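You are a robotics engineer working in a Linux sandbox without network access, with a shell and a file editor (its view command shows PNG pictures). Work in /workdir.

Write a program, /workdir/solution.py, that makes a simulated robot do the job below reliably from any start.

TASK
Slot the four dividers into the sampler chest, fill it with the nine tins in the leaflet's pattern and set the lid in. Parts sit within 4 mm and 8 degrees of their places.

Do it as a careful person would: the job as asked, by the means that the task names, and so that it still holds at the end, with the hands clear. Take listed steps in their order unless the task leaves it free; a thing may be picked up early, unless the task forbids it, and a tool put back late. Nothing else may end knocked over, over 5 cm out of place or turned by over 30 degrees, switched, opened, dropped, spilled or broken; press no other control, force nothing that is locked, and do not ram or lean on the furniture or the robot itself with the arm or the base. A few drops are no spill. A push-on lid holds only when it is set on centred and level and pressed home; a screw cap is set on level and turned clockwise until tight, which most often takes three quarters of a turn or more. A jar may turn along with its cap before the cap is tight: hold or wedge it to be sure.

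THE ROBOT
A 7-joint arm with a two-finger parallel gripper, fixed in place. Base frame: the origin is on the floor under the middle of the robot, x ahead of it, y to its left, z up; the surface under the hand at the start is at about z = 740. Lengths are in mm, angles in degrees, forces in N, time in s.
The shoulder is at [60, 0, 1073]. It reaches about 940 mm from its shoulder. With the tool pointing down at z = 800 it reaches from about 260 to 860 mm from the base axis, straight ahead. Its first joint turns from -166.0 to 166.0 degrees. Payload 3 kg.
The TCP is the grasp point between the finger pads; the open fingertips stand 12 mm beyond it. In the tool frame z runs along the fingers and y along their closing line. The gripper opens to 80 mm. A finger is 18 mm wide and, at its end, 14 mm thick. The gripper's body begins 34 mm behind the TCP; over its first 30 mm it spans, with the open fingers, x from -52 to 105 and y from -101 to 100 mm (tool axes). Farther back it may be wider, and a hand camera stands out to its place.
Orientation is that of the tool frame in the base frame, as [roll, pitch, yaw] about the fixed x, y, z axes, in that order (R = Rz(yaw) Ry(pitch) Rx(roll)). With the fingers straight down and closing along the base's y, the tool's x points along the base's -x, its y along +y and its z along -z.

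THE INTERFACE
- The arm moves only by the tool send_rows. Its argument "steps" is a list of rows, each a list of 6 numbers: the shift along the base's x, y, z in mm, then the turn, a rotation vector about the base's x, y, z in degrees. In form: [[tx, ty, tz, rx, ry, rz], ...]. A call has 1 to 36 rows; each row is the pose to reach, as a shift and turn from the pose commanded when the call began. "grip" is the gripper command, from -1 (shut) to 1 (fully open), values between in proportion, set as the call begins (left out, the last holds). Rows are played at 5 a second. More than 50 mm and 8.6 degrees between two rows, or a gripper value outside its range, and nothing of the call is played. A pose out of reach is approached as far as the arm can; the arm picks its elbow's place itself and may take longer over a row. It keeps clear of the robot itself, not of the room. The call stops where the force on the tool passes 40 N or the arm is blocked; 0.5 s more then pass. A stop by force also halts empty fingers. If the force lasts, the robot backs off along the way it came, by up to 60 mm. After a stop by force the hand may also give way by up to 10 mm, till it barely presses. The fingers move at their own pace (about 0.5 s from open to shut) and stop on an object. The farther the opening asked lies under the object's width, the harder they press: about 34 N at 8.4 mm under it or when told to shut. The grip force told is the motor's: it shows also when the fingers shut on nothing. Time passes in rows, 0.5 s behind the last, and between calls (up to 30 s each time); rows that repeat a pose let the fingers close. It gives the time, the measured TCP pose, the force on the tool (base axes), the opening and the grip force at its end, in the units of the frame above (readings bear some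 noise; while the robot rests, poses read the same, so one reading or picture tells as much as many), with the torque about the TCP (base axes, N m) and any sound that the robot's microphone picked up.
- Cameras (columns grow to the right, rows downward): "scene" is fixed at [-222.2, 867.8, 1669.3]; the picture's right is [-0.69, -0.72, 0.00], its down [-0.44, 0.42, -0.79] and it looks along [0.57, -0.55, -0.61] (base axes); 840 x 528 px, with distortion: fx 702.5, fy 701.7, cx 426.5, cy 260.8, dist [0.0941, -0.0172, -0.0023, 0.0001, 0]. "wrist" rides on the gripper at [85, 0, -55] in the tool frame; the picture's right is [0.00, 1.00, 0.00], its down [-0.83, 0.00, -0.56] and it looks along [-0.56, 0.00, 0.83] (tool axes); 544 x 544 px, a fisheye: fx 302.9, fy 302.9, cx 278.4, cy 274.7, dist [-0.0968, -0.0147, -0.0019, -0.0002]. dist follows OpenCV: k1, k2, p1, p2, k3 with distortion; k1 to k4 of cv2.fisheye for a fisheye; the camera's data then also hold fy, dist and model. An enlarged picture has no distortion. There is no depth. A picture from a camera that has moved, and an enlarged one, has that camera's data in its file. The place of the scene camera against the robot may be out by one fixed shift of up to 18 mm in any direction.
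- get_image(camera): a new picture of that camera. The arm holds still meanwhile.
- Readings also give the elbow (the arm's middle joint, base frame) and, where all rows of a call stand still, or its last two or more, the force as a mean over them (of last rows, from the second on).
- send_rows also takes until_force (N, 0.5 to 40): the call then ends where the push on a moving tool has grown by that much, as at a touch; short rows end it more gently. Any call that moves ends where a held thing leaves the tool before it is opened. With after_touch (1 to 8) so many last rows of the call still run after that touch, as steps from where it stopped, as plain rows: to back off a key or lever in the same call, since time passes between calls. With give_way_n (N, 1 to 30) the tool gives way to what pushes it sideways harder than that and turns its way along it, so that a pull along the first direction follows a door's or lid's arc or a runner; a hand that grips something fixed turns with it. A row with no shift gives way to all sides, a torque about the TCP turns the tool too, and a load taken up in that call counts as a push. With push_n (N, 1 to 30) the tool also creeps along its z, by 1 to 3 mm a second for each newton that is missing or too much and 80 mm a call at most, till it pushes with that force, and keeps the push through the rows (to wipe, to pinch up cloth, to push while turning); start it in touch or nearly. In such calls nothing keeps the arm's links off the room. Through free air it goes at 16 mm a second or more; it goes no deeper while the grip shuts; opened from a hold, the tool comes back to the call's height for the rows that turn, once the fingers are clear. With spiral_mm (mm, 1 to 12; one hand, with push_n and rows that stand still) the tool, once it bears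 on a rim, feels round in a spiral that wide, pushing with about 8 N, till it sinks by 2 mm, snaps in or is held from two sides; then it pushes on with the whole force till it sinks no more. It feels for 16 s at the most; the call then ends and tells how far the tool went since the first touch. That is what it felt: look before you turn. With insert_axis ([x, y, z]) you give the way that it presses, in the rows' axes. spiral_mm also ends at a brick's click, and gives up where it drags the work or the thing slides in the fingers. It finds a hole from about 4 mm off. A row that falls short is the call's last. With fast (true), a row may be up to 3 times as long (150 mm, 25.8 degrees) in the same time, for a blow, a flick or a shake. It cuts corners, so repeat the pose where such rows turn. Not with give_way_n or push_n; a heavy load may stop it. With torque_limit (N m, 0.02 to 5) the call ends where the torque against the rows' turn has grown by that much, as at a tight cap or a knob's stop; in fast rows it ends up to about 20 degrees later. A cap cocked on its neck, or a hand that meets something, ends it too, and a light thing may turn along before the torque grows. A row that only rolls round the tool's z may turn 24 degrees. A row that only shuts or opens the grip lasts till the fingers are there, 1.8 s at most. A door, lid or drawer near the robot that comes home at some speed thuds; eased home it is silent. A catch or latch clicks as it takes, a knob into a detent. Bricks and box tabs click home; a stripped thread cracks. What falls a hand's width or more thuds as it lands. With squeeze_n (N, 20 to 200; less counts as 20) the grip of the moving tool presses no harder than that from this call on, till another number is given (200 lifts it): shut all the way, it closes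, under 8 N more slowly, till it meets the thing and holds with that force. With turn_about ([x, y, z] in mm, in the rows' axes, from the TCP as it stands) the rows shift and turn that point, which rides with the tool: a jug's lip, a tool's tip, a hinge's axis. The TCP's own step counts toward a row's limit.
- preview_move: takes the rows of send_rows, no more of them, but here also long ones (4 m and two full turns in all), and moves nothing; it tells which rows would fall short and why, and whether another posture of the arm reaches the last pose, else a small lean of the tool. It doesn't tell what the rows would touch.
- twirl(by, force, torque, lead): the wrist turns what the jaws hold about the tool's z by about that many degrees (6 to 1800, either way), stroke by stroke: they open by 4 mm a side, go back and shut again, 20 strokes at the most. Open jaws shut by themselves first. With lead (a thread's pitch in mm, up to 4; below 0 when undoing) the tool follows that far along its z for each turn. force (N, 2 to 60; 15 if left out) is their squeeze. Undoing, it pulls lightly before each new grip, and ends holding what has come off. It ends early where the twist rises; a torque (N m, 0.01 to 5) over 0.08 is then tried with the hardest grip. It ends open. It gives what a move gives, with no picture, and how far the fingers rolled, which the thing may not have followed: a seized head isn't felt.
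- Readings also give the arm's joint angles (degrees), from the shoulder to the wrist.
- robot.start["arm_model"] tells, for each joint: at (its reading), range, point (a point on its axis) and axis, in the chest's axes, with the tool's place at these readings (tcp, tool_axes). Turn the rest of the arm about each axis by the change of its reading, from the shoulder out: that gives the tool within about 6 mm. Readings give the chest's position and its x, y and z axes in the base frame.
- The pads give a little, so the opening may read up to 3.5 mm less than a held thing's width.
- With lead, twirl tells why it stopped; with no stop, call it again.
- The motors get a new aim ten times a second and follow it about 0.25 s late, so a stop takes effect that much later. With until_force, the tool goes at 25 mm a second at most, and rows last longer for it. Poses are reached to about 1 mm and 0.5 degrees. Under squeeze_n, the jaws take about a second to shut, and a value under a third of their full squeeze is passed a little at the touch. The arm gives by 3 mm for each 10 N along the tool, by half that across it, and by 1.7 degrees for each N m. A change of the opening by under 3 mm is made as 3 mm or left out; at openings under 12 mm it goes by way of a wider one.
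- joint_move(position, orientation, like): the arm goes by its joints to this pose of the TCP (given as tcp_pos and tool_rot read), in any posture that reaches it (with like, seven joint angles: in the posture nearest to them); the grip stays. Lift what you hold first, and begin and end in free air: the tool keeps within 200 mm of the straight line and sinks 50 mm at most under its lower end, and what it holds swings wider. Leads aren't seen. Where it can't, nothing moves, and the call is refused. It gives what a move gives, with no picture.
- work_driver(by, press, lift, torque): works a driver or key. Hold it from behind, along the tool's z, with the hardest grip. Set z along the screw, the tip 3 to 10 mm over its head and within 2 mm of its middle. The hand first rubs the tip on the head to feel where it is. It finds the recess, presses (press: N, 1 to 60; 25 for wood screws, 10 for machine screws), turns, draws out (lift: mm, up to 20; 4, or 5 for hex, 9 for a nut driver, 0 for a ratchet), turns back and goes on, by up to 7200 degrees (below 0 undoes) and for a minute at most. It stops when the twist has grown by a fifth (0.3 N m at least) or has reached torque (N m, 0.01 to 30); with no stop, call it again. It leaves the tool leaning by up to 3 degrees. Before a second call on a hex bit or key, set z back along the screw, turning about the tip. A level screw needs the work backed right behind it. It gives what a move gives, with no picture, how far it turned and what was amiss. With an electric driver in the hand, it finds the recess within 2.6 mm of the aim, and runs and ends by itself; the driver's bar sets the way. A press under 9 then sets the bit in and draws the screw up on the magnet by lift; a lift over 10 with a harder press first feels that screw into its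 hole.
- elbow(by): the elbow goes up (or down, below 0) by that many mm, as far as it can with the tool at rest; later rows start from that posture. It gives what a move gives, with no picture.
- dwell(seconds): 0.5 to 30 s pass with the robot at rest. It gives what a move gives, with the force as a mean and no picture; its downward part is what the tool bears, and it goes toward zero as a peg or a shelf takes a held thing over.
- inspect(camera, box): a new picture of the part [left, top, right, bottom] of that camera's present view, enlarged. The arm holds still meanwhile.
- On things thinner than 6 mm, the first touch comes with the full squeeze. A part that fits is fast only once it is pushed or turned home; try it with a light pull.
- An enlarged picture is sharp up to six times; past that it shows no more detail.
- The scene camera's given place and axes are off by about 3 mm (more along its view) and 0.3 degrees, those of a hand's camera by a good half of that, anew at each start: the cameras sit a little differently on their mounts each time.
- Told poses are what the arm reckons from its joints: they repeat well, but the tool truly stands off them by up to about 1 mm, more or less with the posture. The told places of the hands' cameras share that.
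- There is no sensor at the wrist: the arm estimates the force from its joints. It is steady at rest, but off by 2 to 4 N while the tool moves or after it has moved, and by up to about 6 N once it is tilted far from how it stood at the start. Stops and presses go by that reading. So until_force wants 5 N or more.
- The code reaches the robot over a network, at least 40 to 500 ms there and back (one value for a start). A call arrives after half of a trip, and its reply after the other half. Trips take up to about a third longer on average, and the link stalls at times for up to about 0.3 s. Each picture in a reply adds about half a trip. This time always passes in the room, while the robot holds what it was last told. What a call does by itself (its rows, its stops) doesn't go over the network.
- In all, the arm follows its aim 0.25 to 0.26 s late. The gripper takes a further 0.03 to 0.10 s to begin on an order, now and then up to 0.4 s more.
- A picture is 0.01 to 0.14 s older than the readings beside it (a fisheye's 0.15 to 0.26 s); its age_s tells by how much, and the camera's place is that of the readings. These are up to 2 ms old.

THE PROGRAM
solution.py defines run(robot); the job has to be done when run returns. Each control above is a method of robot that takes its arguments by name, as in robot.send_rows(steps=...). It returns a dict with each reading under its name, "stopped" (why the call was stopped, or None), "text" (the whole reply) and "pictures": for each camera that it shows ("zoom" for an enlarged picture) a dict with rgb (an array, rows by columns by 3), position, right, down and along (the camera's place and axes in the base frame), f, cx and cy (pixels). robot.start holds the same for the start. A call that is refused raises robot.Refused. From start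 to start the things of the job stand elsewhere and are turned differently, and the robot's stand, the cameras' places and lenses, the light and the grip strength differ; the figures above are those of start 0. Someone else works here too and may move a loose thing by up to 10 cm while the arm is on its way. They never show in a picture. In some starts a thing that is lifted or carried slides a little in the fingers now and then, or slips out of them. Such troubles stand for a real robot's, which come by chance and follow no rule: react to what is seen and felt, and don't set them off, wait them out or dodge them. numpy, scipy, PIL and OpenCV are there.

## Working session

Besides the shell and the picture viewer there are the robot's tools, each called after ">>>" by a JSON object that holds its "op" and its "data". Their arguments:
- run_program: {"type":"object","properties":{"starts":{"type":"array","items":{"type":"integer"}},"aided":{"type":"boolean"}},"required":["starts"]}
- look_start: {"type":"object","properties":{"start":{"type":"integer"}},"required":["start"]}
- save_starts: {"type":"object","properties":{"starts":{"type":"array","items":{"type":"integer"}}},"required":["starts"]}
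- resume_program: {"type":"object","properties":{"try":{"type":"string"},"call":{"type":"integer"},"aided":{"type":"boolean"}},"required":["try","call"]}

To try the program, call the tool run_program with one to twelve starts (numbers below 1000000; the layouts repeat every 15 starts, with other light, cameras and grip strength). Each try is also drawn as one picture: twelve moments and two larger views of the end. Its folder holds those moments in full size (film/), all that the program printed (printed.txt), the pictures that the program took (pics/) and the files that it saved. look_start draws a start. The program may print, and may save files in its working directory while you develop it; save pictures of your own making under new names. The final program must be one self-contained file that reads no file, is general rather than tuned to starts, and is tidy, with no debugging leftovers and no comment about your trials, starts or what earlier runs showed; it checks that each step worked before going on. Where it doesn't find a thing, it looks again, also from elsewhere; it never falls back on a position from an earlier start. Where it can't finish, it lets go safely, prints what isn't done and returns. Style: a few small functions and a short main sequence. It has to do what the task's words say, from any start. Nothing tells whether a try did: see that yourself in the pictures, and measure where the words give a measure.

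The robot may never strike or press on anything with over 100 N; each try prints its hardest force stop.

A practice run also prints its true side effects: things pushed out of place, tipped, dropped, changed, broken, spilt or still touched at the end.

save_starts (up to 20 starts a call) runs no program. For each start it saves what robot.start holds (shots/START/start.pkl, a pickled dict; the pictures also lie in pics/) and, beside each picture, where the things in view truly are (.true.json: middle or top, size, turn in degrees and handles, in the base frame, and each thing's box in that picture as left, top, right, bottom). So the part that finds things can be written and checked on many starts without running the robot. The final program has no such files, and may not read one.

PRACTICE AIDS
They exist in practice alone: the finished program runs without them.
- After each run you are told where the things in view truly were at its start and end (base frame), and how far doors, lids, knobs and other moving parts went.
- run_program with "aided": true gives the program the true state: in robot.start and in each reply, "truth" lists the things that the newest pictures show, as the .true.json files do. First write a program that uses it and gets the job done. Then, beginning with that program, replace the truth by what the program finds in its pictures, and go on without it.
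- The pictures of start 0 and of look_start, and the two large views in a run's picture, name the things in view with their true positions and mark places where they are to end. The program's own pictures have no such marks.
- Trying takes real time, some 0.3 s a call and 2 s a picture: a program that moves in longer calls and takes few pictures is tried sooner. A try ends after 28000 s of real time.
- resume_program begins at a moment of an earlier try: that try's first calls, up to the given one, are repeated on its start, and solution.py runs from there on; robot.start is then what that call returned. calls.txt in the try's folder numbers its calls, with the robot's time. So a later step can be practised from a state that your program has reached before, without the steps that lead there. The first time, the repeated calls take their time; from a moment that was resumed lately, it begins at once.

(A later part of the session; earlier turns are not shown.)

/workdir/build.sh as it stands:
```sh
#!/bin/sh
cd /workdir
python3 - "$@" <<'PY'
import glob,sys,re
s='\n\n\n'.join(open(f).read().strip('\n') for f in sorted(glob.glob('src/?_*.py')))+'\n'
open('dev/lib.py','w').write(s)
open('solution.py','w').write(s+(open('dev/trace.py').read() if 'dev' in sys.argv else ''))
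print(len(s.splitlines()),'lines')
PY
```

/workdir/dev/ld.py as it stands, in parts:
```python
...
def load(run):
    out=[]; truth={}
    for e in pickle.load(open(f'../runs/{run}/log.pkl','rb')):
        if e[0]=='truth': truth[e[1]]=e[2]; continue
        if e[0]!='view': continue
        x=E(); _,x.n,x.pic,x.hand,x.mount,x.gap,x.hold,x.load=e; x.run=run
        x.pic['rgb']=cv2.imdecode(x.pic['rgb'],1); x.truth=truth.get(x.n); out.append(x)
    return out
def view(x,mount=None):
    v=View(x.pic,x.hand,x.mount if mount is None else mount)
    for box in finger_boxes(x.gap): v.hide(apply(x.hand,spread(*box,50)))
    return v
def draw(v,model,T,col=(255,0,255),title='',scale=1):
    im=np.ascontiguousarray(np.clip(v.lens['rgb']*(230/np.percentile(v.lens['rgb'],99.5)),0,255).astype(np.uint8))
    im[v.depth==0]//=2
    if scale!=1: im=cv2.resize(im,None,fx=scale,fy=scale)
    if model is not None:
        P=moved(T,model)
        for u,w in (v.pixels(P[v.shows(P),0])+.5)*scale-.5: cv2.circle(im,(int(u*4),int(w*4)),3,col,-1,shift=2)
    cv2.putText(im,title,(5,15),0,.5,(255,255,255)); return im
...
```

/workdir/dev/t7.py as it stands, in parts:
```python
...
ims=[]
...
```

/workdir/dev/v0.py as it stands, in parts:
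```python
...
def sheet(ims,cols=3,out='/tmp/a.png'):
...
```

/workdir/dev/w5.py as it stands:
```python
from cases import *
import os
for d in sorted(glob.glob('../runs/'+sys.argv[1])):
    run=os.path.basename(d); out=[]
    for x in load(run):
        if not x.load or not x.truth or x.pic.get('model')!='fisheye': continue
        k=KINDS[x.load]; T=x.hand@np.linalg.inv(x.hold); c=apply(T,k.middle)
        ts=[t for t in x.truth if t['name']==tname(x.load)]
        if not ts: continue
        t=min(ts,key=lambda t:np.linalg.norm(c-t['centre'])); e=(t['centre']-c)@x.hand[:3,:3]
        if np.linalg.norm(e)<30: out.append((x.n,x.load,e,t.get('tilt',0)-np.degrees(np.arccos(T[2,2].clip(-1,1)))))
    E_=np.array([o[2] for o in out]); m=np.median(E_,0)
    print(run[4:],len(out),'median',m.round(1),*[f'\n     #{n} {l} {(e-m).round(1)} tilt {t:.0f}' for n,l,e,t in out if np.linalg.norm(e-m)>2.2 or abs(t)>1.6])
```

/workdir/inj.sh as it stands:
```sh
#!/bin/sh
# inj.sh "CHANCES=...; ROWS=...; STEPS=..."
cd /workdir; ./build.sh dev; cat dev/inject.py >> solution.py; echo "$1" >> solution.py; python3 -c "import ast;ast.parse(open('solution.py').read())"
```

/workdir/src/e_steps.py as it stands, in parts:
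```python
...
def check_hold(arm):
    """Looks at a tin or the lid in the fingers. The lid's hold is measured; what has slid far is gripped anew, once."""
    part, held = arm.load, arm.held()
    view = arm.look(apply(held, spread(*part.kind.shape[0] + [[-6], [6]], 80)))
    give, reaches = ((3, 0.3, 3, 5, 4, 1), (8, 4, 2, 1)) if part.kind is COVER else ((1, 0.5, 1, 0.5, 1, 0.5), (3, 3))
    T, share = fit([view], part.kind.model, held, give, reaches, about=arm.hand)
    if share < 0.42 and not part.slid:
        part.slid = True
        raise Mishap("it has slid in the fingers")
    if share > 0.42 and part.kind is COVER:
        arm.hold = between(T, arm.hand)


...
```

```bash
cd /workdir; sed -i 's/(8, 4, 2, 1)) if part.kind is COVER/(8, 4, 2, 2)) if part.kind is COVER/' src/e_steps.py; ./inj.sh "CHANCES=dict(divider=0.45,tin=0,lid=0); ROWS=(3,12); STEPS=(0,1,2,3); OFFSET=0"
```

```text
1293 lines
```

>>> {"op": "run_program", "data": {"starts": [102,103,104,106,107,113], "aided": true}}

```text
start 102: the program ran to its end; ended at 446 s after 196 calls; force stops 0; side effects: none; picture: runs/017_start102/film.png
truly, at the start (base frame, mm): sampler chest middle [496.0, 517.0, 776.0], turned 122.0 degrees; long divider middle [207.0, 547.0, 774.0], turned -29.0 degrees; short divider middle [168.0, 477.0, 774.0], turned -29.0 degrees; long divider middle [227.0, 582.0, 774.0], turned -29.0 degrees; short divider middle [188.0, 512.0, 774.0], turned -29.0 degrees; sampler tin middle [675.0, 172.0, 769.0], turned 24.0 degrees; sampler tin middle [569.0, 253.0, 769.0], turned 30.0 degrees; sampler tin middle [754.0, 246.0, 769.0], turned 59.0 degrees; sampler tin middle [453.0, 291.0, 769.0], turned 3.0 degrees; sampler tin middle [578.0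, 135.0, 769.0], turned -176.0 degrees; sampler tin middle [555.0, 354.0, 769.0], turned 62.0 degrees; sampler tin middle [772.0, 92.0, 769.0], turned -153.0 degrees; sampler tin middle [736.0, 358.0, 769.0], turned -81.0 degrees; sampler tin middle [314.0, 432.0, 769.0], turned -70.0 degrees; chest lid middle [331.0, 737.0, 755.0], turned -109.0 degrees
truly, at the end (base frame, mm): sampler chest middle [498.0, 519.0, 776.0], turned 122.0 degrees; long divider middle [478.0, 507.0, 771.0], turned -58.0 degrees; short divider middle [513.0, 495.0, 771.0], turned -148.0 degrees; long divider middle [517.0, 531.0, 771.0], turned -58.0 degrees; short divider middle [483.0, 543.0, 771.0], turned -148.0 degrees; sampler tin middle [675.0, 172.0, 769.0], turned 24.0 degrees; sampler tin middle [569.0, 253.0, 769.0], turned 30.0 degrees; sampler tin middle [754.0, 246.0, 769.0], turned 59.0 degrees; sampler tin middle [453.0, 291.0, 769.0], turned 3.0 degrees; sampler tin middle [578.0, 135.0, 769.0], turned -176.0 degrees; sampler tin middle [555.0, 354.0, 769.0], turned 62.0 degrees; sampler tin middle [772.0, 92.0, 769.0], turned -153.0 degrees; sampler tin middle [736.0, 358.0, 769.0], turned -81.0 degrees; sampler tin middle [315.0, 431.0, 769.0], turned -69.0 degrees; chest lid middle [331.0, 737.0, 755.0], turned -109.0 degrees; leaflet middle [716.0, 677.0, 873.0], turned -45.0 degrees
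short divider: it left the fingers
short divider: the fingers shut to 0.0 mm
The chest is assembled.

start 103: the program ran to its end; ended at 1176 s after 405 calls; force stops 2, the hardest at 40 N; side effects: chest tin on the floor; picture: runs/017_start103/film.png
truly, at the start (base frame, mm): sampler chest middle [220.0, 410.0, 776.0], turned -118.0 degrees; long divider middle [2.0, 655.0, 774.0], turned -45.0 degrees; short divider middle [-54.0, 599.0, 774.0], turned -45.0 degrees; long divider middle [30.0, 684.0, 774.0], turned -45.0 degrees; short divider middle [-26.0, 627.0, 774.0], turned -45.0 degrees; sampler tin middle [663.0, 294.0, 769.0], turned -33.0 degrees; sampler tin middle [24.0, 497.0, 769.0], turned 47.0 degrees; sampler tin middle [292.0, 573.0, 769.0], turned -108.0 degrees; sampler tin middle [460.0, 136.0, 769.0], turned 89.0 degrees; sampler tin middle [550.0, 431.0, 769.0], turned 140.0 degrees; sampler tin middle [369.0, 266.0, 769.0], turned -129.0 degrees; sampler tin middle [591.0, 215.0, 769.0], turned 178.0 degrees; sampler tin middle [432.0, 338.0, 769.0], turned 176.0 degrees; sampler tin middle [438.0, 476.0, 769.0], turned -64.0 degrees; chest lid middle [78.0, 807.0, 755.0], turned 133.0 degrees; divider stand middle [-12.0, 641.0, 751.0], turned -45.0 degrees
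truly, at the end (base frame, mm): sampler chest middle [220.0, 409.0, 776.0], turned -118.0 degrees; long divider middle [241.0, 398.0, 771.0], turned -118.0 degrees; short divider middle [-94.0, 595.0, 774.0], turned -59.0 degrees; long divider middle [200.0, 419.0, 771.0], turned 62.0 degrees; short divider middle [-24.0, 535.0, 757.0], turned -59.0 degrees; sampler tin middle [663.0, 294.0, 769.0], turned -33.0 degrees; sampler tin middle [63.0, 550.0, 25.0], turned 45.0 degrees; sampler tin middle [292.0, 573.0, 769.0], turned -108.0 degrees; sampler tin middle [460.0, 136.0, 769.0], turned 89.0 degrees; sampler tin middle [550.0, 431.0, 769.0], turned 140.0 degrees; sampler tin middle [369.0, 266.0, 769.0], turned -129.0 degrees; sampler tin middle [591.0, 215.0, 769.0], turned 178.0 degrees; sampler tin middle [432.0, 338.0, 769.0], turned 176.0 degrees; sampler tin middle [438.0, 476.0, 769.0], turned -64.0 degrees; chest lid middle [78.0, 807.0, 755.0], turned 133.0 degrees; divider stand middle [-41.0, 628.0, 751.0], turned -59.0 degrees
long divider: it left the fingers
long divider: the fingers shut to 39.9 mm
long divider: the fingers shut to 0.0 mm
short divider: it left the fingers
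short divider: the fingers shut to 20.2 mm
short divider: no grip takes it from where it lies
short divider: no grip takes it from where it lies
short divider: no grip takes it from where it lies
short divider: no grip takes it from where it lies
short divider: no grip takes it from where it lies
short divider: no grip takes it from where it lies
short divider: no grip takes it from where it lies
short divider: no grip takes it from where it lies
short divider: the fingers shut to 0.0 mm
short divider: no grip takes it from where it lies
short divider: no grip takes it from where it lies
short divider: no grip takes it from where it lies
Stopped: the short divider could not be put in. Not put in: short divider, short divider

start 104: the program ran to its end; ended at 468 s after 200 calls; force stops 0; side effects: none; picture: runs/017_start104/film.png
truly, at the start (base frame, mm): sampler chest middle [446.0, 602.0, 776.0], turned 129.0 degrees; long divider middle [106.0, 685.0, 774.0], turned -31.0 degrees; short divider middle [65.0, 616.0, 774.0], turned -31.0 degrees; long divider middle [127.0, 719.0, 774.0], turned -31.0 degrees; short divider middle [85.0, 650.0, 774.0], turned -31.0 degrees; sampler tin middle [413.0, 434.0, 769.0], turned 162.0 degrees; sampler tin middle [454.0, 247.0, 769.0], turned 31.0 degrees; sampler tin middle [673.0, 332.0, 769.0], turned 28.0 degrees; sampler tin middle [601.0, 101.0, 769.0], turned -21.0 degrees; sampler tin middle [615.0, 513.0, 769.0], turned 166.0 degrees; sampler tin middle [767.0, 257.0, 769.0], turned 20.0 degrees; sampler tin middle [289.0, 548.0, 769.0], turned -67.0 degrees; sampler tin middle [558.0, 261.0, 769.0], turned -113.0 degrees; sampler tin middle [513.0, 145.0, 769.0], turned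 -82.0 degrees; chest lid middle [273.0, 782.0, 755.0], turned 129.0 degrees; divider stand middle [96.0, 668.0, 751.0], turned -31.0 degrees
truly, at the end (base frame, mm): sampler chest middle [447.0, 603.0, 776.0], turned 129.0 degrees; long divider middle [429.0, 589.0, 771.0], turned -51.0 degrees; short divider middle [465.0, 581.0, 771.0], turned -141.0 degrees; long divider middle [465.0, 618.0, 771.0], turned -51.0 degrees; short divider middle [429.0, 625.0, 771.0], turned -141.0 degrees; sampler tin middle [413.0, 434.0, 769.0], turned 162.0 degrees; sampler tin middle [454.0, 247.0, 769.0], turned 31.0 degrees; sampler tin middle [673.0, 332.0, 769.0], turned 28.0 degrees; sampler tin middle [601.0, 101.0, 769.0], turned -21.0 degrees; sampler tin middle [615.0, 513.0, 769.0], turned 166.0 degrees; sampler tin middle [767.0, 257.0, 769.0], turned 20.0 degrees; sampler tin middle [289.0, 548.0, 769.0], turned -67.0 degrees; sampler tin middle [558.0, 261.0, 769.0], turned -113.0 degrees; sampler tin middle [513.0, 145.0, 769.0], turned -82.0 degrees; chest lid middle [273.0, 782.0, 755.0], turned 129.0 degrees; leaflet middle [592.0, 800.0, 873.0], turned -45.0 degrees
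long divider: it left the fingers
short divider: it left the fingers
The chest is assembled.

start 106: the program ran to its end; ended at 731 s after 257 calls; force stops 0; side effects: none; picture: runs/017_start106/film.png
truly, at the start (base frame, mm): sampler chest middle [535.0, 615.0, 776.0], turned -149.0 degrees; long divider middle [204.0, 700.0, 774.0], turned -35.0 degrees; short divider middle [159.0, 634.0, 774.0], turned -35.0 degrees; long divider middle [227.0, 732.0, 774.0], turned -35.0 degrees; short divider middle [181.0, 667.0, 774.0], turned -35.0 degrees; sampler tin middle [709.0, 370.0, 769.0], turned -23.0 degrees; sampler tin middle [628.0, 315.0, 769.0], turned -134.0 degrees; sampler tin middle [605.0, 435.0, 769.0], turned 95.0 degrees; sampler tin middle [662.0, 479.0, 769.0], turned 131.0 degrees; sampler tin middle [484.0, 299.0, 769.0], turned 20.0 degrees; sampler tin middle [757.0, 496.0, 769.0], turned -52.0 degrees; sampler tin middle [411.0, 403.0, 769.0], turned -140.0 degrees; sampler tin middle [566.0, 230.0, 769.0], turned 174.0 degrees; sampler tin middle [364.0, 530.0, 769.0], turned 20.0 degrees; chest lid middle [380.0, 803.0, 755.0], turned 179.0 degrees
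truly, at the end (base frame, mm): sampler chest middle [525.0, 617.0, 776.0], turned -148.0 degrees; long divider middle [192.0, 688.0, 774.0], turned -38.0 degrees; short divider middle [144.0, 624.0, 774.0], turned -38.0 degrees; long divider middle [663.0, 565.0, 741.0], turned 34.0 degrees; short divider middle [168.0, 656.0, 774.0], turned -38.0 degrees; sampler tin middle [709.0, 357.0, 769.0], turned -13.0 degrees; sampler tin middle [628.0, 315.0, 769.0], turned -134.0 degrees; sampler tin middle [605.0, 435.0, 769.0], turned 95.0 degrees; sampler tin middle [716.0, 413.0, 769.0], turned 117.0 degrees; sampler tin middle [484.0, 299.0, 769.0], turned 20.0 degrees; sampler tin middle [757.0, 496.0, 769.0], turned -52.0 degrees; sampler tin middle [411.0, 403.0, 769.0], turned -140.0 degrees; sampler tin middle [566.0, 230.0, 769.0], turned 174.0 degrees; sampler tin middle [364.0, 530.0, 769.0], turned 20.0 degrees; chest lid middle [376.0, 798.0, 755.0], turned 178.0 degrees; leaflet middle [702.0, 816.0, 873.0], turned -45.0 degrees
long divider: it left the fingers
long divider: it left the fingers
long divider: it left the fingers
long divider: no grip takes it from where it lies
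long divider: no grip takes it from where it lies
long divider: no grip takes it from where it lies
long divider: no grip takes it from where it lies
long divider: no grip takes it from where it lies
long divider: no grip takes it from where it lies
long divider: no grip takes it from where it lies
long divider: no grip takes it from where it lies
long divider: no grip takes it from where it lies
long divider: no grip takes it from where it lies
Stopped: the long divider could not be put in. Not put in: long divider, long divider, short divider, short divider

start 107: the program ran to its end; ended at 788 s after 279 calls; force stops 0; side effects: none; picture: runs/017_start107/film.png
truly, at the start (base frame, mm): sampler chest middle [408.0, 613.0, 776.0], turned -171.0 degrees; long divider middle [81.0, 659.0, 774.0], turned -43.0 degrees; short divider middle [26.0, 600.0, 774.0], turned -43.0 degrees; long divider middle [108.0, 688.0, 774.0], turned -43.0 degrees; short divider middle [54.0, 630.0, 774.0], turned -43.0 degrees; sampler tin middle [453.0, 274.0, 769.0], turned 6.0 degrees; sampler tin middle [266.0, 474.0, 769.0], turned -119.0 degrees; sampler tin middle [455.0, 413.0, 769.0], turned 172.0 degrees; sampler tin middle [672.0, 218.0, 769.0], turned 176.0 degrees; sampler tin middle [360.0, 256.0, 769.0], turned -116.0 degrees; sampler tin middle [550.0, 164.0, 769.0], turned -176.0 degrees; sampler tin middle [582.0, 317.0, 769.0], turned -61.0 degrees; sampler tin middle [566.0, 467.0, 769.0], turned -40.0 degrees; sampler tin middle [316.0, 356.0, 769.0], turned -139.0 degrees; chest lid middle [261.0, 826.0, 755.0], turned 132.0 degrees; divider stand middle [67.0, 644.0, 751.0], turned -43.0 degrees
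truly, at the end (base frame, mm): sampler chest middle [408.0, 613.0, 776.0], turned -171.0 degrees; long divider middle [175.0, 686.0, 741.0], turned -51.0 degrees; short divider middle [27.0, 601.0, 774.0], turned -43.0 degrees; long divider middle [405.0, 636.0, 771.0], turned -171.0 degrees; short divider middle [54.0, 631.0, 774.0], turned -43.0 degrees; sampler tin middle [453.0, 274.0, 769.0], turned 6.0 degrees; sampler tin middle [266.0, 474.0, 769.0], turned -119.0 degrees; sampler tin middle [455.0, 413.0, 769.0], turned 172.0 degrees; sampler tin middle [672.0, 218.0, 769.0], turned 176.0 degrees; sampler tin middle [360.0, 256.0, 769.0], turned -116.0 degrees; sampler tin middle [550.0, 164.0, 769.0], turned -176.0 degrees; sampler tin middle [582.0, 317.0, 769.0], turned -61.0 degrees; sampler tin middle [566.0, 467.0, 769.0], turned -40.0 degrees; sampler tin middle [316.0, 356.0, 769.0], turned -139.0 degrees; chest lid middle [261.0, 826.0, 755.0], turned 132.0 degrees; divider stand middle [67.0, 645.0, 751.0], turned -43.0 degrees
long divider: it left the fingers
long divider: it left the fingers
long divider: no grip takes it from where it lies
long divider: no grip takes it from where it lies
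long divider: no grip takes it from where it lies
long divider: no grip takes it from where it lies
long divider: no grip takes it from where it lies
long divider: no grip takes it from where it lies
long divider: no grip takes it from where it lies
long divider: no grip takes it from where it lies
long divider: no grip takes it from where it lies
long divider: no grip takes it from where it lies
long divider: no grip takes it from where it lies
long divider: no grip takes it from where it lies
long divider: no grip takes it from where it lies
Stopped: the long divider could not be put in. Not put in: long divider, short divider, short divider

start 113: the program ran to its end; ended at 1116 s after 543 calls; force stops 0; side effects: none; picture: runs/017_start113/film.png
truly, at the start (base frame, mm): sampler chest middle [476.0, 570.0, 776.0], turned 177.0 degrees; long divider middle [151.0, 689.0, 774.0], turned -35.0 degrees; short divider middle [105.0, 623.0, 774.0], turned -35.0 degrees; long divider middle [174.0, 721.0, 774.0], turned -35.0 degrees; short divider middle [128.0, 656.0, 774.0], turned -35.0 degrees; sampler tin middle [282.0, 498.0, 769.0], turned 173.0 degrees; sampler tin middle [625.0, 413.0, 769.0], turned 137.0 degrees; sampler tin middle [531.0, 336.0, 769.0], turned 113.0 degrees; sampler tin middle [608.0, 283.0, 769.0], turned 129.0 degrees; sampler tin middle [676.0, 340.0, 769.0], turned 13.0 degrees; sampler tin middle [721.0, 417.0, 769.0], turned -85.0 degrees; sampler tin middle [602.0, 162.0, 769.0], turned 9.0 degrees; sampler tin middle [831.0, 310.0, 769.0], turned 168.0 degrees; sampler tin middle [431.0, 324.0, 769.0], turned 164.0 degrees; chest lid middle [307.0, 833.0, 755.0], turned 72.0 degrees
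truly, at the end (base frame, mm): sampler chest middle [519.0, 588.0, 776.0], turned 153.0 degrees; long divider middle [498.0, 579.0, 782.0], turned 135.0 degrees; short divider middle [105.0, 624.0, 774.0], turned -36.0 degrees; long divider middle [529.0, 609.0, 771.0], turned 153.0 degrees; short divider middle [128.0, 656.0, 774.0], turned -36.0 degrees; sampler tin middle [282.0, 498.0, 769.0], turned 173.0 degrees; sampler tin middle [625.0, 413.0, 769.0], turned 137.0 degrees; sampler tin middle [531.0, 336.0, 769.0], turned 113.0 degrees; sampler tin middle [608.0, 283.0, 769.0], turned 129.0 degrees; sampler tin middle [676.0, 340.0, 769.0], turned 13.0 degrees; sampler tin middle [721.0, 417.0, 769.0], turned -85.0 degrees; sampler tin middle [602.0, 162.0, 769.0], turned 9.0 degrees; sampler tin middle [831.0, 310.0, 769.0], turned 168.0 degrees; sampler tin middle [431.0, 324.0, 769.0], turned 164.0 degrees; chest lid middle [307.0, 833.0, 755.0], turned 72.0 degrees
long divider: it left the fingers
long divider: it does not sit at its height
long divider: it is not to be found
long divider: it is not to be found
long divider: it is not to be found
long divider: it is not to be found
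long divider: it is not to be found
long divider: it left the fingers
long divider: the fingers shut to 5.1 mm
long divider: the hand met something on its way down
long divider: it is not to be found
long divider: no grip takes it from where it lies
long divider: it is not to be found
long divider: it is not to be found
Stopped: the long divider could not be put in. Not put in: long divider, short divider, short divider
```

```bash
cd /workdir/dev; python3 ev.py 017_start103 -n7 | cut -c1-165; python3 ev.py 017_start106 -n7 | cut -c1-165;  python3 ev.py 017_start107 -n3 | cut -c1-165; python3 ev.py 017_start113 -n4 | cut -c1-165|head -22; python3 ev.py 017_start103 017_start106 017_start107 -n6 >/dev/null
```

```text
===== 017_start103
#16 install long divider [ 0 23 5 -0 0 0 ]
#23 INJECT [ 86 640 836 -59 0 0 ]
#26 track_chest MISHAP it left the fingers | 
#26 lower_into MISHAP it left the fingers | 
#43 FOUND long divider s0.91 l1.89 c [135. 615. 742.] tilt 90 | err [ 0.8 -1.1  0.5] tilt 90
#43 pick cost 28 w52 open 80 hold [ 0 -11 26 -158 0 -90 ] entry [134 614 753 146 -22 -0 ] to [ 156 454 825 -118 -90 -8 ]
#47 pick_up MISHAP the fingers shut to 39.9 mm | -> [136.6, 615.8, 757.5] [-179.4, 22.1, -32.9] F [0.1, -0.4, 0.9] gap 80.0 J [ -5 17 -72] [('stops so far', '1, the 
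#65 FOUND long divider s0.99 l2.18 c [148. 622. 742.] tilt 90 | err [ 0.5 -1.2  0.5] tilt 90
#65 pick cost 44 w52 open 80 hold [ 0 -10 26 12 0 90 ] entry [147 621 752 -21 12 -0 ] to [221 709 741 180 0 -90 ]
#69 pick_up MISHAP the fingers shut to 0.0 mm | -> [147.0, 622.5, 757.3] [-180.0, -11.9, 158.2] F [0.4, 1.0, 0.6] gap 79.6 J [10 27 91] [('stops so far', '2, the har
#87 FOUND long divider s0.91 l2.01 c [160. 631. 742.] tilt 90 | err [ 0.5 -1.3  0.5] tilt 90
#87 pick cost 41 w52 open 70 hold [-56 11 26 -22 0 -90 ] entry [203 595 753 141 22 -0 ] to [221 709 741 0 0 90 ]
#113 FOUND long divider s0.87 l1.98 c [224. 683. 742.] tilt 90 | err [ 0.3 -0.4  0.5] tilt 90
#113 pick cost 23 w52 open 70 hold [ 56 -11 26 30 0 90 ] entry [167 682 753 179 30 -0 ] to [240 501 825 152 -90 -8 ]
#139 FOUND long divider s0.79 l0.35 c [262. 491. 826.] tilt 90 | err [ 0.2 -0.4 -0.3] tilt 90
#139 pick cost 4 w3 open 21 hold [-56 0 47 180 38 0 ] entry [276 472 881 152 -52 -10 ] to [ 199 420 745 -118 0 0 ]
#155 install long divider [ 0 -23 5 -0 0 0 ]
#172 install short divider [-28 0 5 90 0 0 ]
#179 INJECT [ 30 593 836 -42 0 -0 ]
#182 track_chest MISHAP it left the fingers | 
#182 lower_into MISHAP it left the fingers | 
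#199 FOUND short divider s0.92 l1.73 c [ 27. 564. 758.] tilt 89 | err [ 0.5 -0.7 -0.2] tilt 91
#199 pick cost 44 w52 open 78 hold [ 0 10 26 -168 0 90 ] entry [ 29 564 767 143 -1 15] to [221 709 741 0 0 90 ]
#204 pick_up MISHAP the fingers shut to 20.2 mm | -> [32.5, 567.1, 774.4] [164.0, 1.7, -37.1] F [1.6, 0.0, -0.4] gap 77.7 J [-30 48 -35] [('stops so far', '2, the ha
#222 FOUND short divider s0.64 l1.29 c [  5. 548. 754.] tilt 90 | err [ 1.   0.4 -4.4] tilt 90
===== 017_start106
#16 install long divider [ 0 23 5 -0 0 0 ]
#23 INJECT [267 726 836 -49 0 -0 ]
#26 track_chest MISHAP it left the fingers | 
#26 lower_into MISHAP it left the fingers | 
#43 FOUND long divider s0.95 l1.83 c [282. 751. 747.] tilt 90 | err [-0.8 -0.1  0.6] tilt 88
#43 pick cost 46 w52 open 78 hold [ 56 -12 26 38 0 90 ] entry [320 709 758 -31 38 0 ] to [626 580 825 31 -90 -8 ]
#69 FOUND long divider s0.70 l0.64 c [603. 549. 800.] tilt 90 | err [-1.1  0.3 -0. ] tilt 90
#69 pick cost 27 w52 open 78 hold [80 0 26 78 0 90 ] entry [572 599 854 133 36 -10] to [487 515 825 -58 -90 -8 ]
#74 pick_up MISHAP it left the fingers | 
#91 FOUND long divider s0.78 l0.84 c [651. 550. 789.] tilt 84 | err [-0.6  0.3  0.4] tilt 85
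#91 pick cost 24 w3 open 36 hold [-76 0 47 180 38 0 ] entry [607 603 829 75 -8 -43] to [226 732 748 144 0 0 ]
#96 pick_up MISHAP it left the fingers | 
#113 FOUND long divider s0.98 l1.80 c [662. 565. 742.] tilt 90 | err [-0.7  0.1  0.5] tilt 90
#129 FOUND long divider s0.98 l1.67 c [662. 565. 742.] tilt 90 | err [-0.8  0.1  0.5] tilt 90
#145 FOUND long divider s0.98 l1.84 c [662. 565. 742.] tilt 90 | err [-0.8  0.2  0.5] tilt 90
#161 FOUND long divider s0.98 l1.98 c [662. 565. 742.] tilt 90 | err [-0.8  0.2  0.5] tilt 90
===== 017_start107
#16 install long divider [ 0 23 5 -0 0 0 ]
#23 INJECT [182 686 838 -71 0 0 ]
#26 track_chest MISHAP it left the fingers | 
#26 lower_into MISHAP it left the fingers | 
#43 FOUND long divider s0.74 l0.67 c [184. 682. 766.] tilt 0 | err [-0.  -0.1  0. ] tilt 0
#60 install long divider [ 0 -23 5 -0 0 0 ]
#67 INJECT [118 663 834 -57 -0 -0 ]
#70 track_chest MISHAP it left the fingers | 
#70 lower_into MISHAP it left the fingers | 
#87 FOUND long divider s0.98 l2.17 c [175. 686. 742.] tilt 90 | err [-0.   0.1  0.5] tilt 90
#103 FOUND long divider s0.87 l1.97 c [174. 686. 742.] tilt 90 | err [-0.5 -0.3  0.5] tilt 90
===== 017_start113
#16 install long divider [ 0 23 5 -0 0 0 ]
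#33 install long divider [ 0 -23 5 -0 0 0 ]
#39 pick_up MISHAP it left the fingers | 
#56 FOUND long divider s0.83 l0.59 c [150. 689. 774.] tilt 0 | err [0.4 0.4 0. ] tilt 1
#73 press_home MISHAP it does not sit at its height | -> [475.7, 545.2, 864.2] [179.7, -0.2, 176.3] F [-0.5, -0.2, -1.7] gap 0.0 J [ 0 47 56] 
#122 find_again MISHAP it is not to be found | -> [637.2, 392.5, 1206.0] [179.8, -0.2, 147.0] F [-0.7, 0.2, -0.6] gap 80.0 J [ 8 94 63] 
#170 find_again MISHAP it is not to be found | -> [641.7, 392.6, 1205.8] [-180.0, -0.3, 147.0] F [-1.9, 1.0, -1.8] gap 80.0 J [13 96 61] 
#218 find_again MISHAP it is not to be found | -> [655.2, 391.9, 1185.9] [179.9, 0.0, 145.9] F [-0.4, 0.0, -1.7] gap 80.0 J [17 94 60] 
#266 find_again MISHAP it is not to be found | -> [654.0, 389.1, 1182.1] [-179.9, 0.1, 145.9] F [-0.3, -0.2, -1.8] gap 80.0 J [22 94 58] 
#314 find_again MISHAP it is not to be found | -> [639.5, 405.6, 1193.7] [179.9, 0.1, 147.7] F [-2.0, -2.6, 0.3] gap 80.0 J [29 97 56] 
#330 FOUND long divider s0.68 l0.15 c [496. 545. 806.] tilt 25 | err [ 0.3 -0.8  0.6] tilt 25
#335 track_chest MISHAP it left the fingers | 
#335 lower_into MISHAP it left the fingers | 
#352 FOUND long divider s0.48 l0.18 c [483. 548. 808.] tilt 96 | err [-0.  -1.5  3.2] tilt 84
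#352 pick cost 24 w52 open 78 hold [ 81 0 26 -60 0 -90 ] entry [540 489 815 -28 53 4] to [419 493 825 177 -90 8 ]
#357 pick_up MISHAP the fingers shut to 5.1 mm | -> [540.6, 490.5, 819.3] [172.8, -53.6, 156.8] F [-1.5, 1.4, -1.0] gap 77.4 J [64 92 36] 
#375 FOUND long divider s0.47 l0.80 c [548. 630. 810.] tilt 90 | err [19.6 21.2 39.3] tilt 0
#375 pick cost 38 w52 open 78 hold [ 76 4 26 158 0 90 ] entry [615 594 814 152 -22 -15 ] to [394 633 825 87 -90 8 ]
#378 pick_up MISHAP the hand met something on its way down | -> [613.2, 591.2, 832.6] [-164.1, 21.2, -21.3] F [-1.4, -1.5, -0.8] gap 80.0 J [ 20 59 -124] stopped in 
#428 find_again MISHAP it is not to be found | -> [443.9, 553.3, 1090.0] [180.0, 0.0, 167.1] F [-0.3, -1.1, -1.0] gap 80.0 J [11 73 61] 
```

View /tmp/a.png

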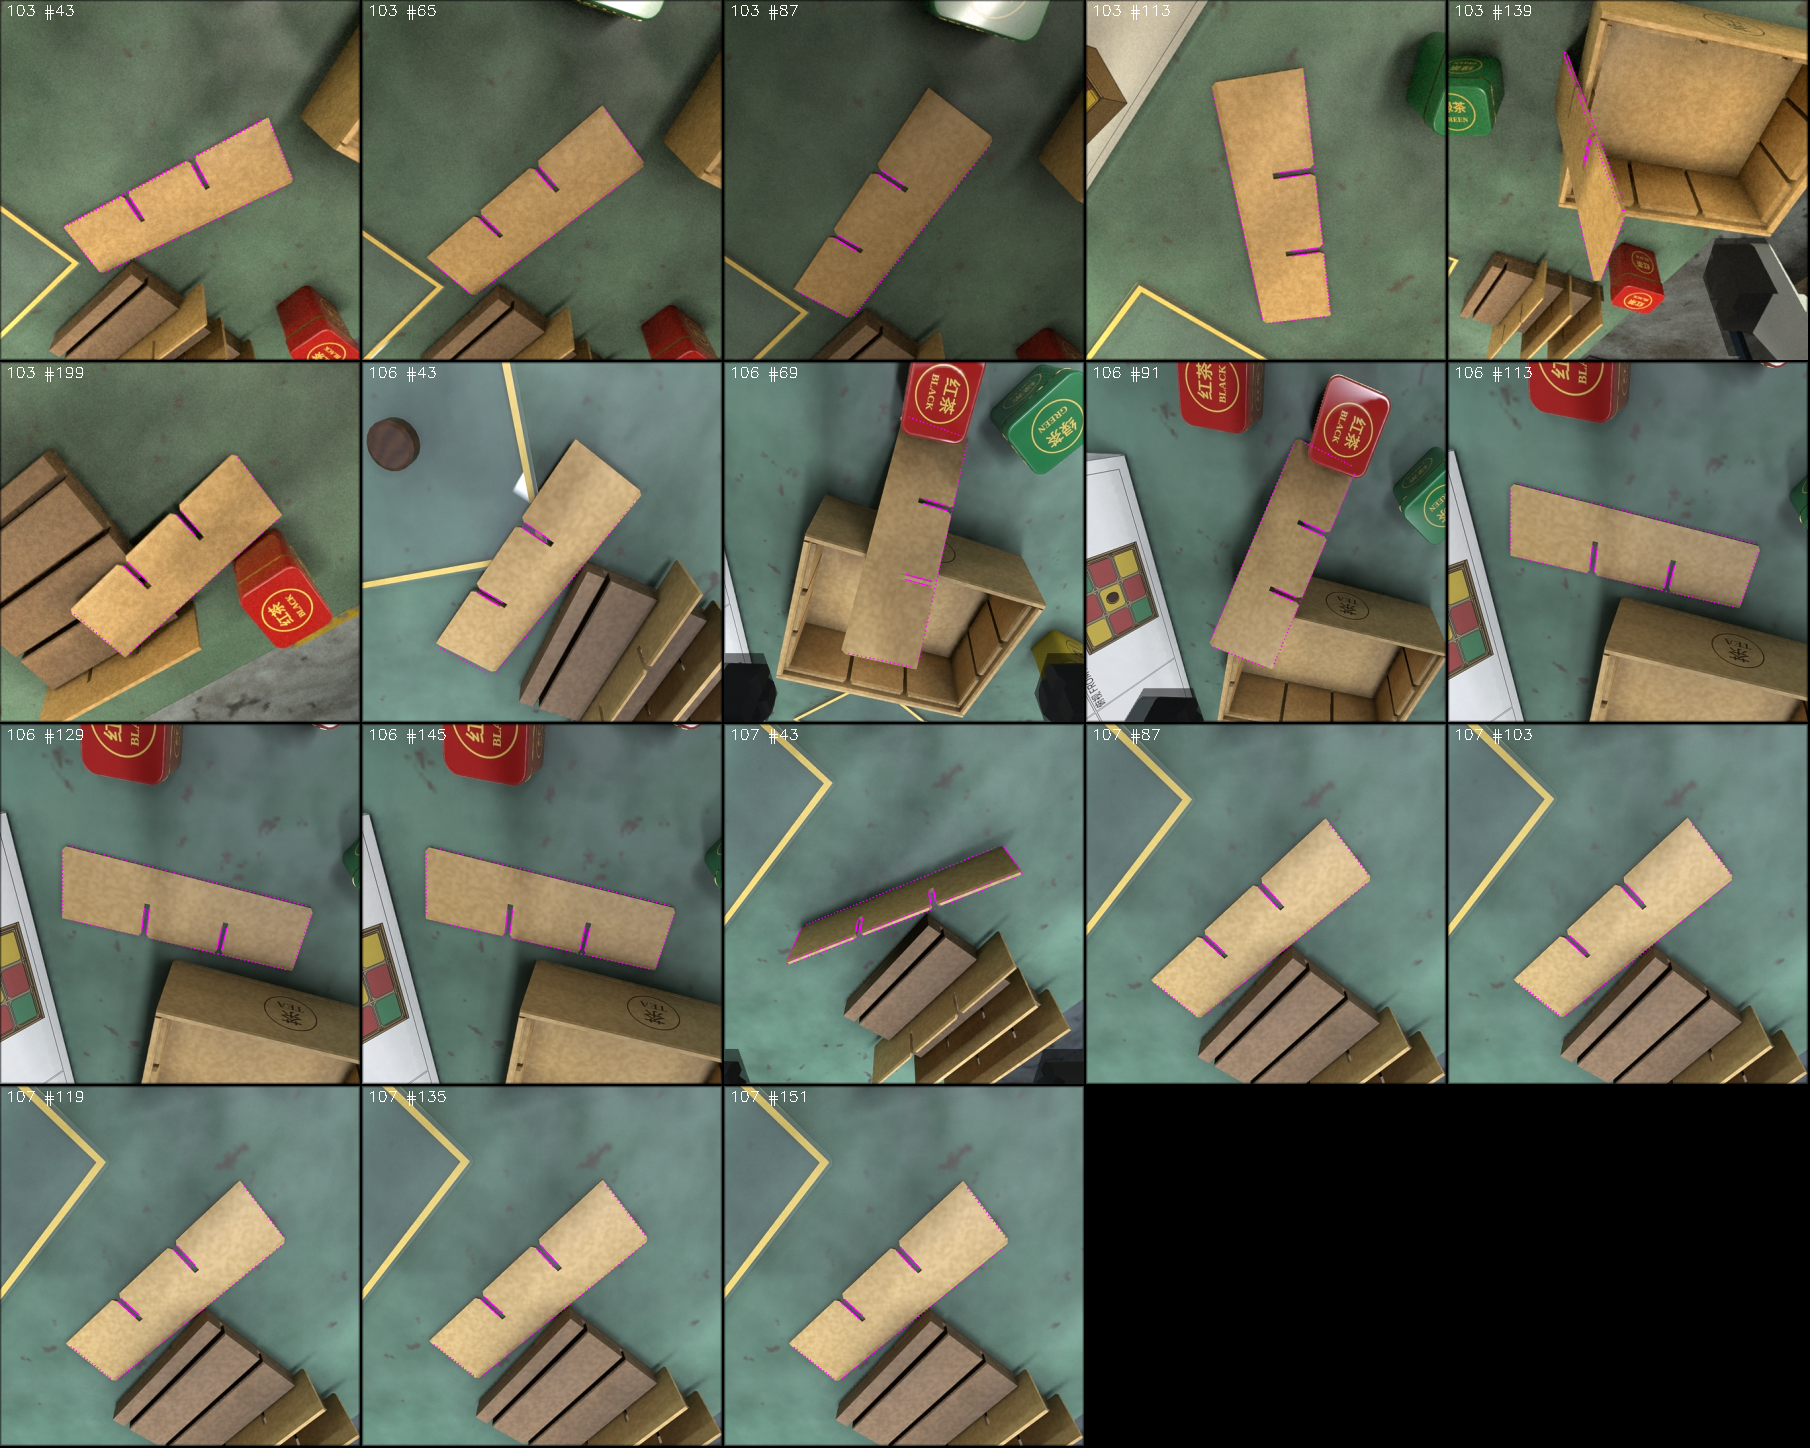

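```bash
cd /workdir/dev; f=../runs/017_start113/trace.txt; a=$(grep -n "^  #56 " $f | cut -d: -f1); b=$(grep -n "^  #73 " $f | cut -d: -f1); sed -n "$((a+7)),$((b))p" $f | sed 's/  */ /g' | cut -c1-175; grep "best_of" $f | sed -n 4,16p | sed 's/  */ /g'; python3 w5.py '017_*' | cut -c1-80; cat > w11.py <<'E'
from cases import *
L=load('017_start113'); ims=[]
for x in L:
    if 56<x.n<80: ims.append(draw(view(x),None,None,title=str(x.n))); print(x.n,[(t['name'][:5],t['centre'],t['tilt'],t['yaw']) for t in x.truth if t['name'] in('long divider','sampler chest')])
sheet(ims[:4],2)
E
python3 w11.py
```

```text
 best_of 4 = [150.67 689.8 747.89 144.45 -0.14 -1.06] 0.83 0.59
 -> long divider[150.45 689.37 748. 144.45 -0. -0. ]
locate long divider[150.45 689.37 748. 144.45 -0. -0. ] 144.45
 #57 t116.5 20rows {'grip': 1} -> [132.8, 702.5, 851.8] [179.9, -0.2, -35.4] F [-1.3, -0.1, 1.5] gap 80.0 J [-26 52 -46] 
 #58 get_image 
 match = [162.25 680.94 748. 143.45 -0. -0. ] 0.57
 fit = [162.48 680.97 748.02 143.71 -0. -0. ] 0.49
 -> long divider[162.48 680.97 748. 143.71 -0. -0. ]
pick_up long divider[162.48 680.97 748. 143.71 -0. -0. ] MOVE cost 2.3 w3 open 21 hold [ 0. 0. 44. -0. 0. 0.] entry [162.48 680.97 792. 143.71 -0. -0. ] to [475.14 545.22 745.
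 #59 t118.1 3rows {'grip': np.float64(-0.475)} -> [162.7, 681.1, 844.1] [179.9, 0.1, -36.2] F [-1.3, 0.6, -1.2] gap 21.4 J [-26 49 -47] 
 #60 t120.9 11rows {'until_force': 10} -> [162.8, 680.7, 791.2] [179.9, 0.1, -36.2] F [-0.4, -1.2, -0.8] gap 21.4 J [-28 45 -46] 
 #61 t122.0 1rows {'grip': -1.0} -> [162.6, 680.7, 792.1] [179.9, 0.2, -36.2] F [-1.5, -0.9, 0.0] gap 2.9 J [-28 45 -46] 
 #62 t123.8 6rows {} -> [162.6, 681.3, 876.4] [179.9, 0.1, -36.2] F [-1.4, 0.2, -1.0] gap 2.9 J [-25 52 -48] 
lower_into [ -0. -23.25 5. 0. 0. 0. ]
track_chest -3.86
 #63 t128.6 21rows {} -> [506.7, 566.2, 900.0] [180.0, -0.1, 176.3] F [-1.4, 0.7, -1.4] gap 2.9 J [ 0 55 55] 
 #64 get_image 
 fit = [477.01 569.34 739.69 -3.56 0. 0. ] 0.82
 #65 t130.0 3rows {} -> [475.0, 545.6, 876.7] [-179.9, 0.3, 176.4] F [-2.0, 1.0, -0.8] gap 2.9 J [-1 48 57] 
 #66 t130.8 1rows {} -> [474.9, 545.5, 866.6] [-179.9, 0.3, 176.4] F [-0.8, 1.4, 0.4] gap 2.9 J [-1 47 57] 
 #67 t135.6 27rows {'until_force': 10} -> [474.7, 546.2, 812.6] [-180.0, 0.7, 176.3] F [-0.2, -0.2, 1.3] gap 3.0 J [-1 42 57] stopped in row 21: TOUCH 
 #68 t136.7 1rows {'grip': -0.65} -> [474.8, 546.0, 812.5] [179.9, 0.1, 176.3] F [-0.1, -0.2, -0.2] gap 14.1 J [-1 42 57] 
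 #69 t137.7 2rows {} -> [474.6, 545.9, 837.3] [179.9, 0.2, 176.3] F [-0.9, 0.8, -2.3] gap 14.1 J [-1 44 57] 
 #70 t138.5 1rows {} -> [474.5, 545.8, 843.8] [-180.0, 0.1, 176.3] F [-1.8, -2.2, 0.2] gap 14.1 J [-1 45 57] 
press_home long divider [ 0. -23.25 5. -0. 0. 0. ]
 #71 t139.5 2rows {'grip': -1} -> [476.2, 545.6, 864.4] [180.0, -0.4, 176.3] F [-1.5, -0.3, -1.2] gap 0.0 J [ 0 47 56] 
 #72 t142.4 21rows {'until_force': 10} -> [475.4, 546.3, 839.8] [179.7, -0.2, 176.4] F [-2.6, 0.2, 2.1] gap 0.0 J [ 0 44 56] stopped in row 11: TOUCH 
 #73 t143.4 2rows {} -> [475.7, 545.2, 864.2] [179.7, -0.2, 176.3] F [-0.5, -0.2, -1.7] gap 0.0 J [ 0 47 56] 
 best_of 8 = [487.18 561.84 839.72 -14.63 156.79 -10.11] 0.24 0.17
 best_of 1 = [486.92 561.34 839.85 -14.19 157.1 -9.66] 0.30 0.12
 best_of 4 = [ 486.47 560.98 839.95 166.17 -157.06 9.18] 0.29 0.14
 best_of 8 = [794.85 453.92 933.51 -98.8 165. -42.69] 0.14 0.66
 best_of 1 = [794.84 453.79 933.34 -99.93 163.97 -43.6 ] 0.17 -0.42
 best_of 4 = [758.22 445.62 896.71 78.87 17.62 43.02] 0.20 -0.50
 best_of 8 = [ 919.58 509.93 822.51 -89.18 -115.27 -51.55] 0.09 1.15
 best_of 1 = [ 918.31 509.14 820.6 -87.57 -113.64 -52.31] 0.15 1.62
 best_of 4 = [ 917.76 509.42 819.81 -86.12 -112.75 -53.01] 0.18 1.61
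 best_of 8 = [475.28 555.93 848.21 -15.61 157.42 -2.33] 0.29 0.14
 best_of 1 = [475.79 555.96 847.71 -15.97 157.23 -2.45] 0.33 0.12
 best_of 4 = [476.31 555.79 847.41 -16.12 157.51 -2.52] 0.32 0.12
 best_of 8 = [513.48 756.25 823.25 -24.03 71.2 21.16] 0.10 0.17
start102 4 median [ 1.1  0.5 -0. ]
start103 2 median [ 1.  -0.2 -0.3]
start104 4 median [0.  0.2 0.2]
start106 0 median nan
start107 1 median [ 0.7  0.  -0.6]
start113 2 median [ 7.2  0.3 -1.1] 
     #24 long divider [-6.9 -0.6 -1.3] tilt -0 
     #64 long divider [6.9 0.6 1.3] tilt 1
58 [('sampl', [477.0, 570.0, 776.0], 0, 177.0), ('long ', [150.0, 689.0, 774.0], 1, -35.0), ('long ', [479.0, 593.0, 771.0], 0, 177.0)]
64 [('sampl', [477.0, 570.0, 776.0], 0, 177.0), ('long ', [521.0, 566.0, 882.0], 1, 176.0), ('long ', [479.0, 593.0, 771.0], 0, 177.0)]
76 [('sampl', [483.0, 568.0, 776.0], 0, 178.0), ('long ', [496.0, 546.0, 805.0], 25, 176.0), ('long ', [485.0, 592.0, 771.0], 0, 178.0)]
78 [('sampl', [483.0, 568.0, 776.0], 0, 178.0), ('long ', [496.0, 546.0, 805.0], 25, 176.0), ('long ', [485.0, 592.0, 771.0], 0, 178.0)]
numpy/_core/fromnumeric.py:3860: RuntimeWarning: Mean of empty slice.
  return _methods._mean(a, axis=axis, dtype=dtype,
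numpy/_core/_methods.py:144: RuntimeWarning: invalid value encountered in scalar divide
  ret = ret.dtype.type(ret / rcount)
```

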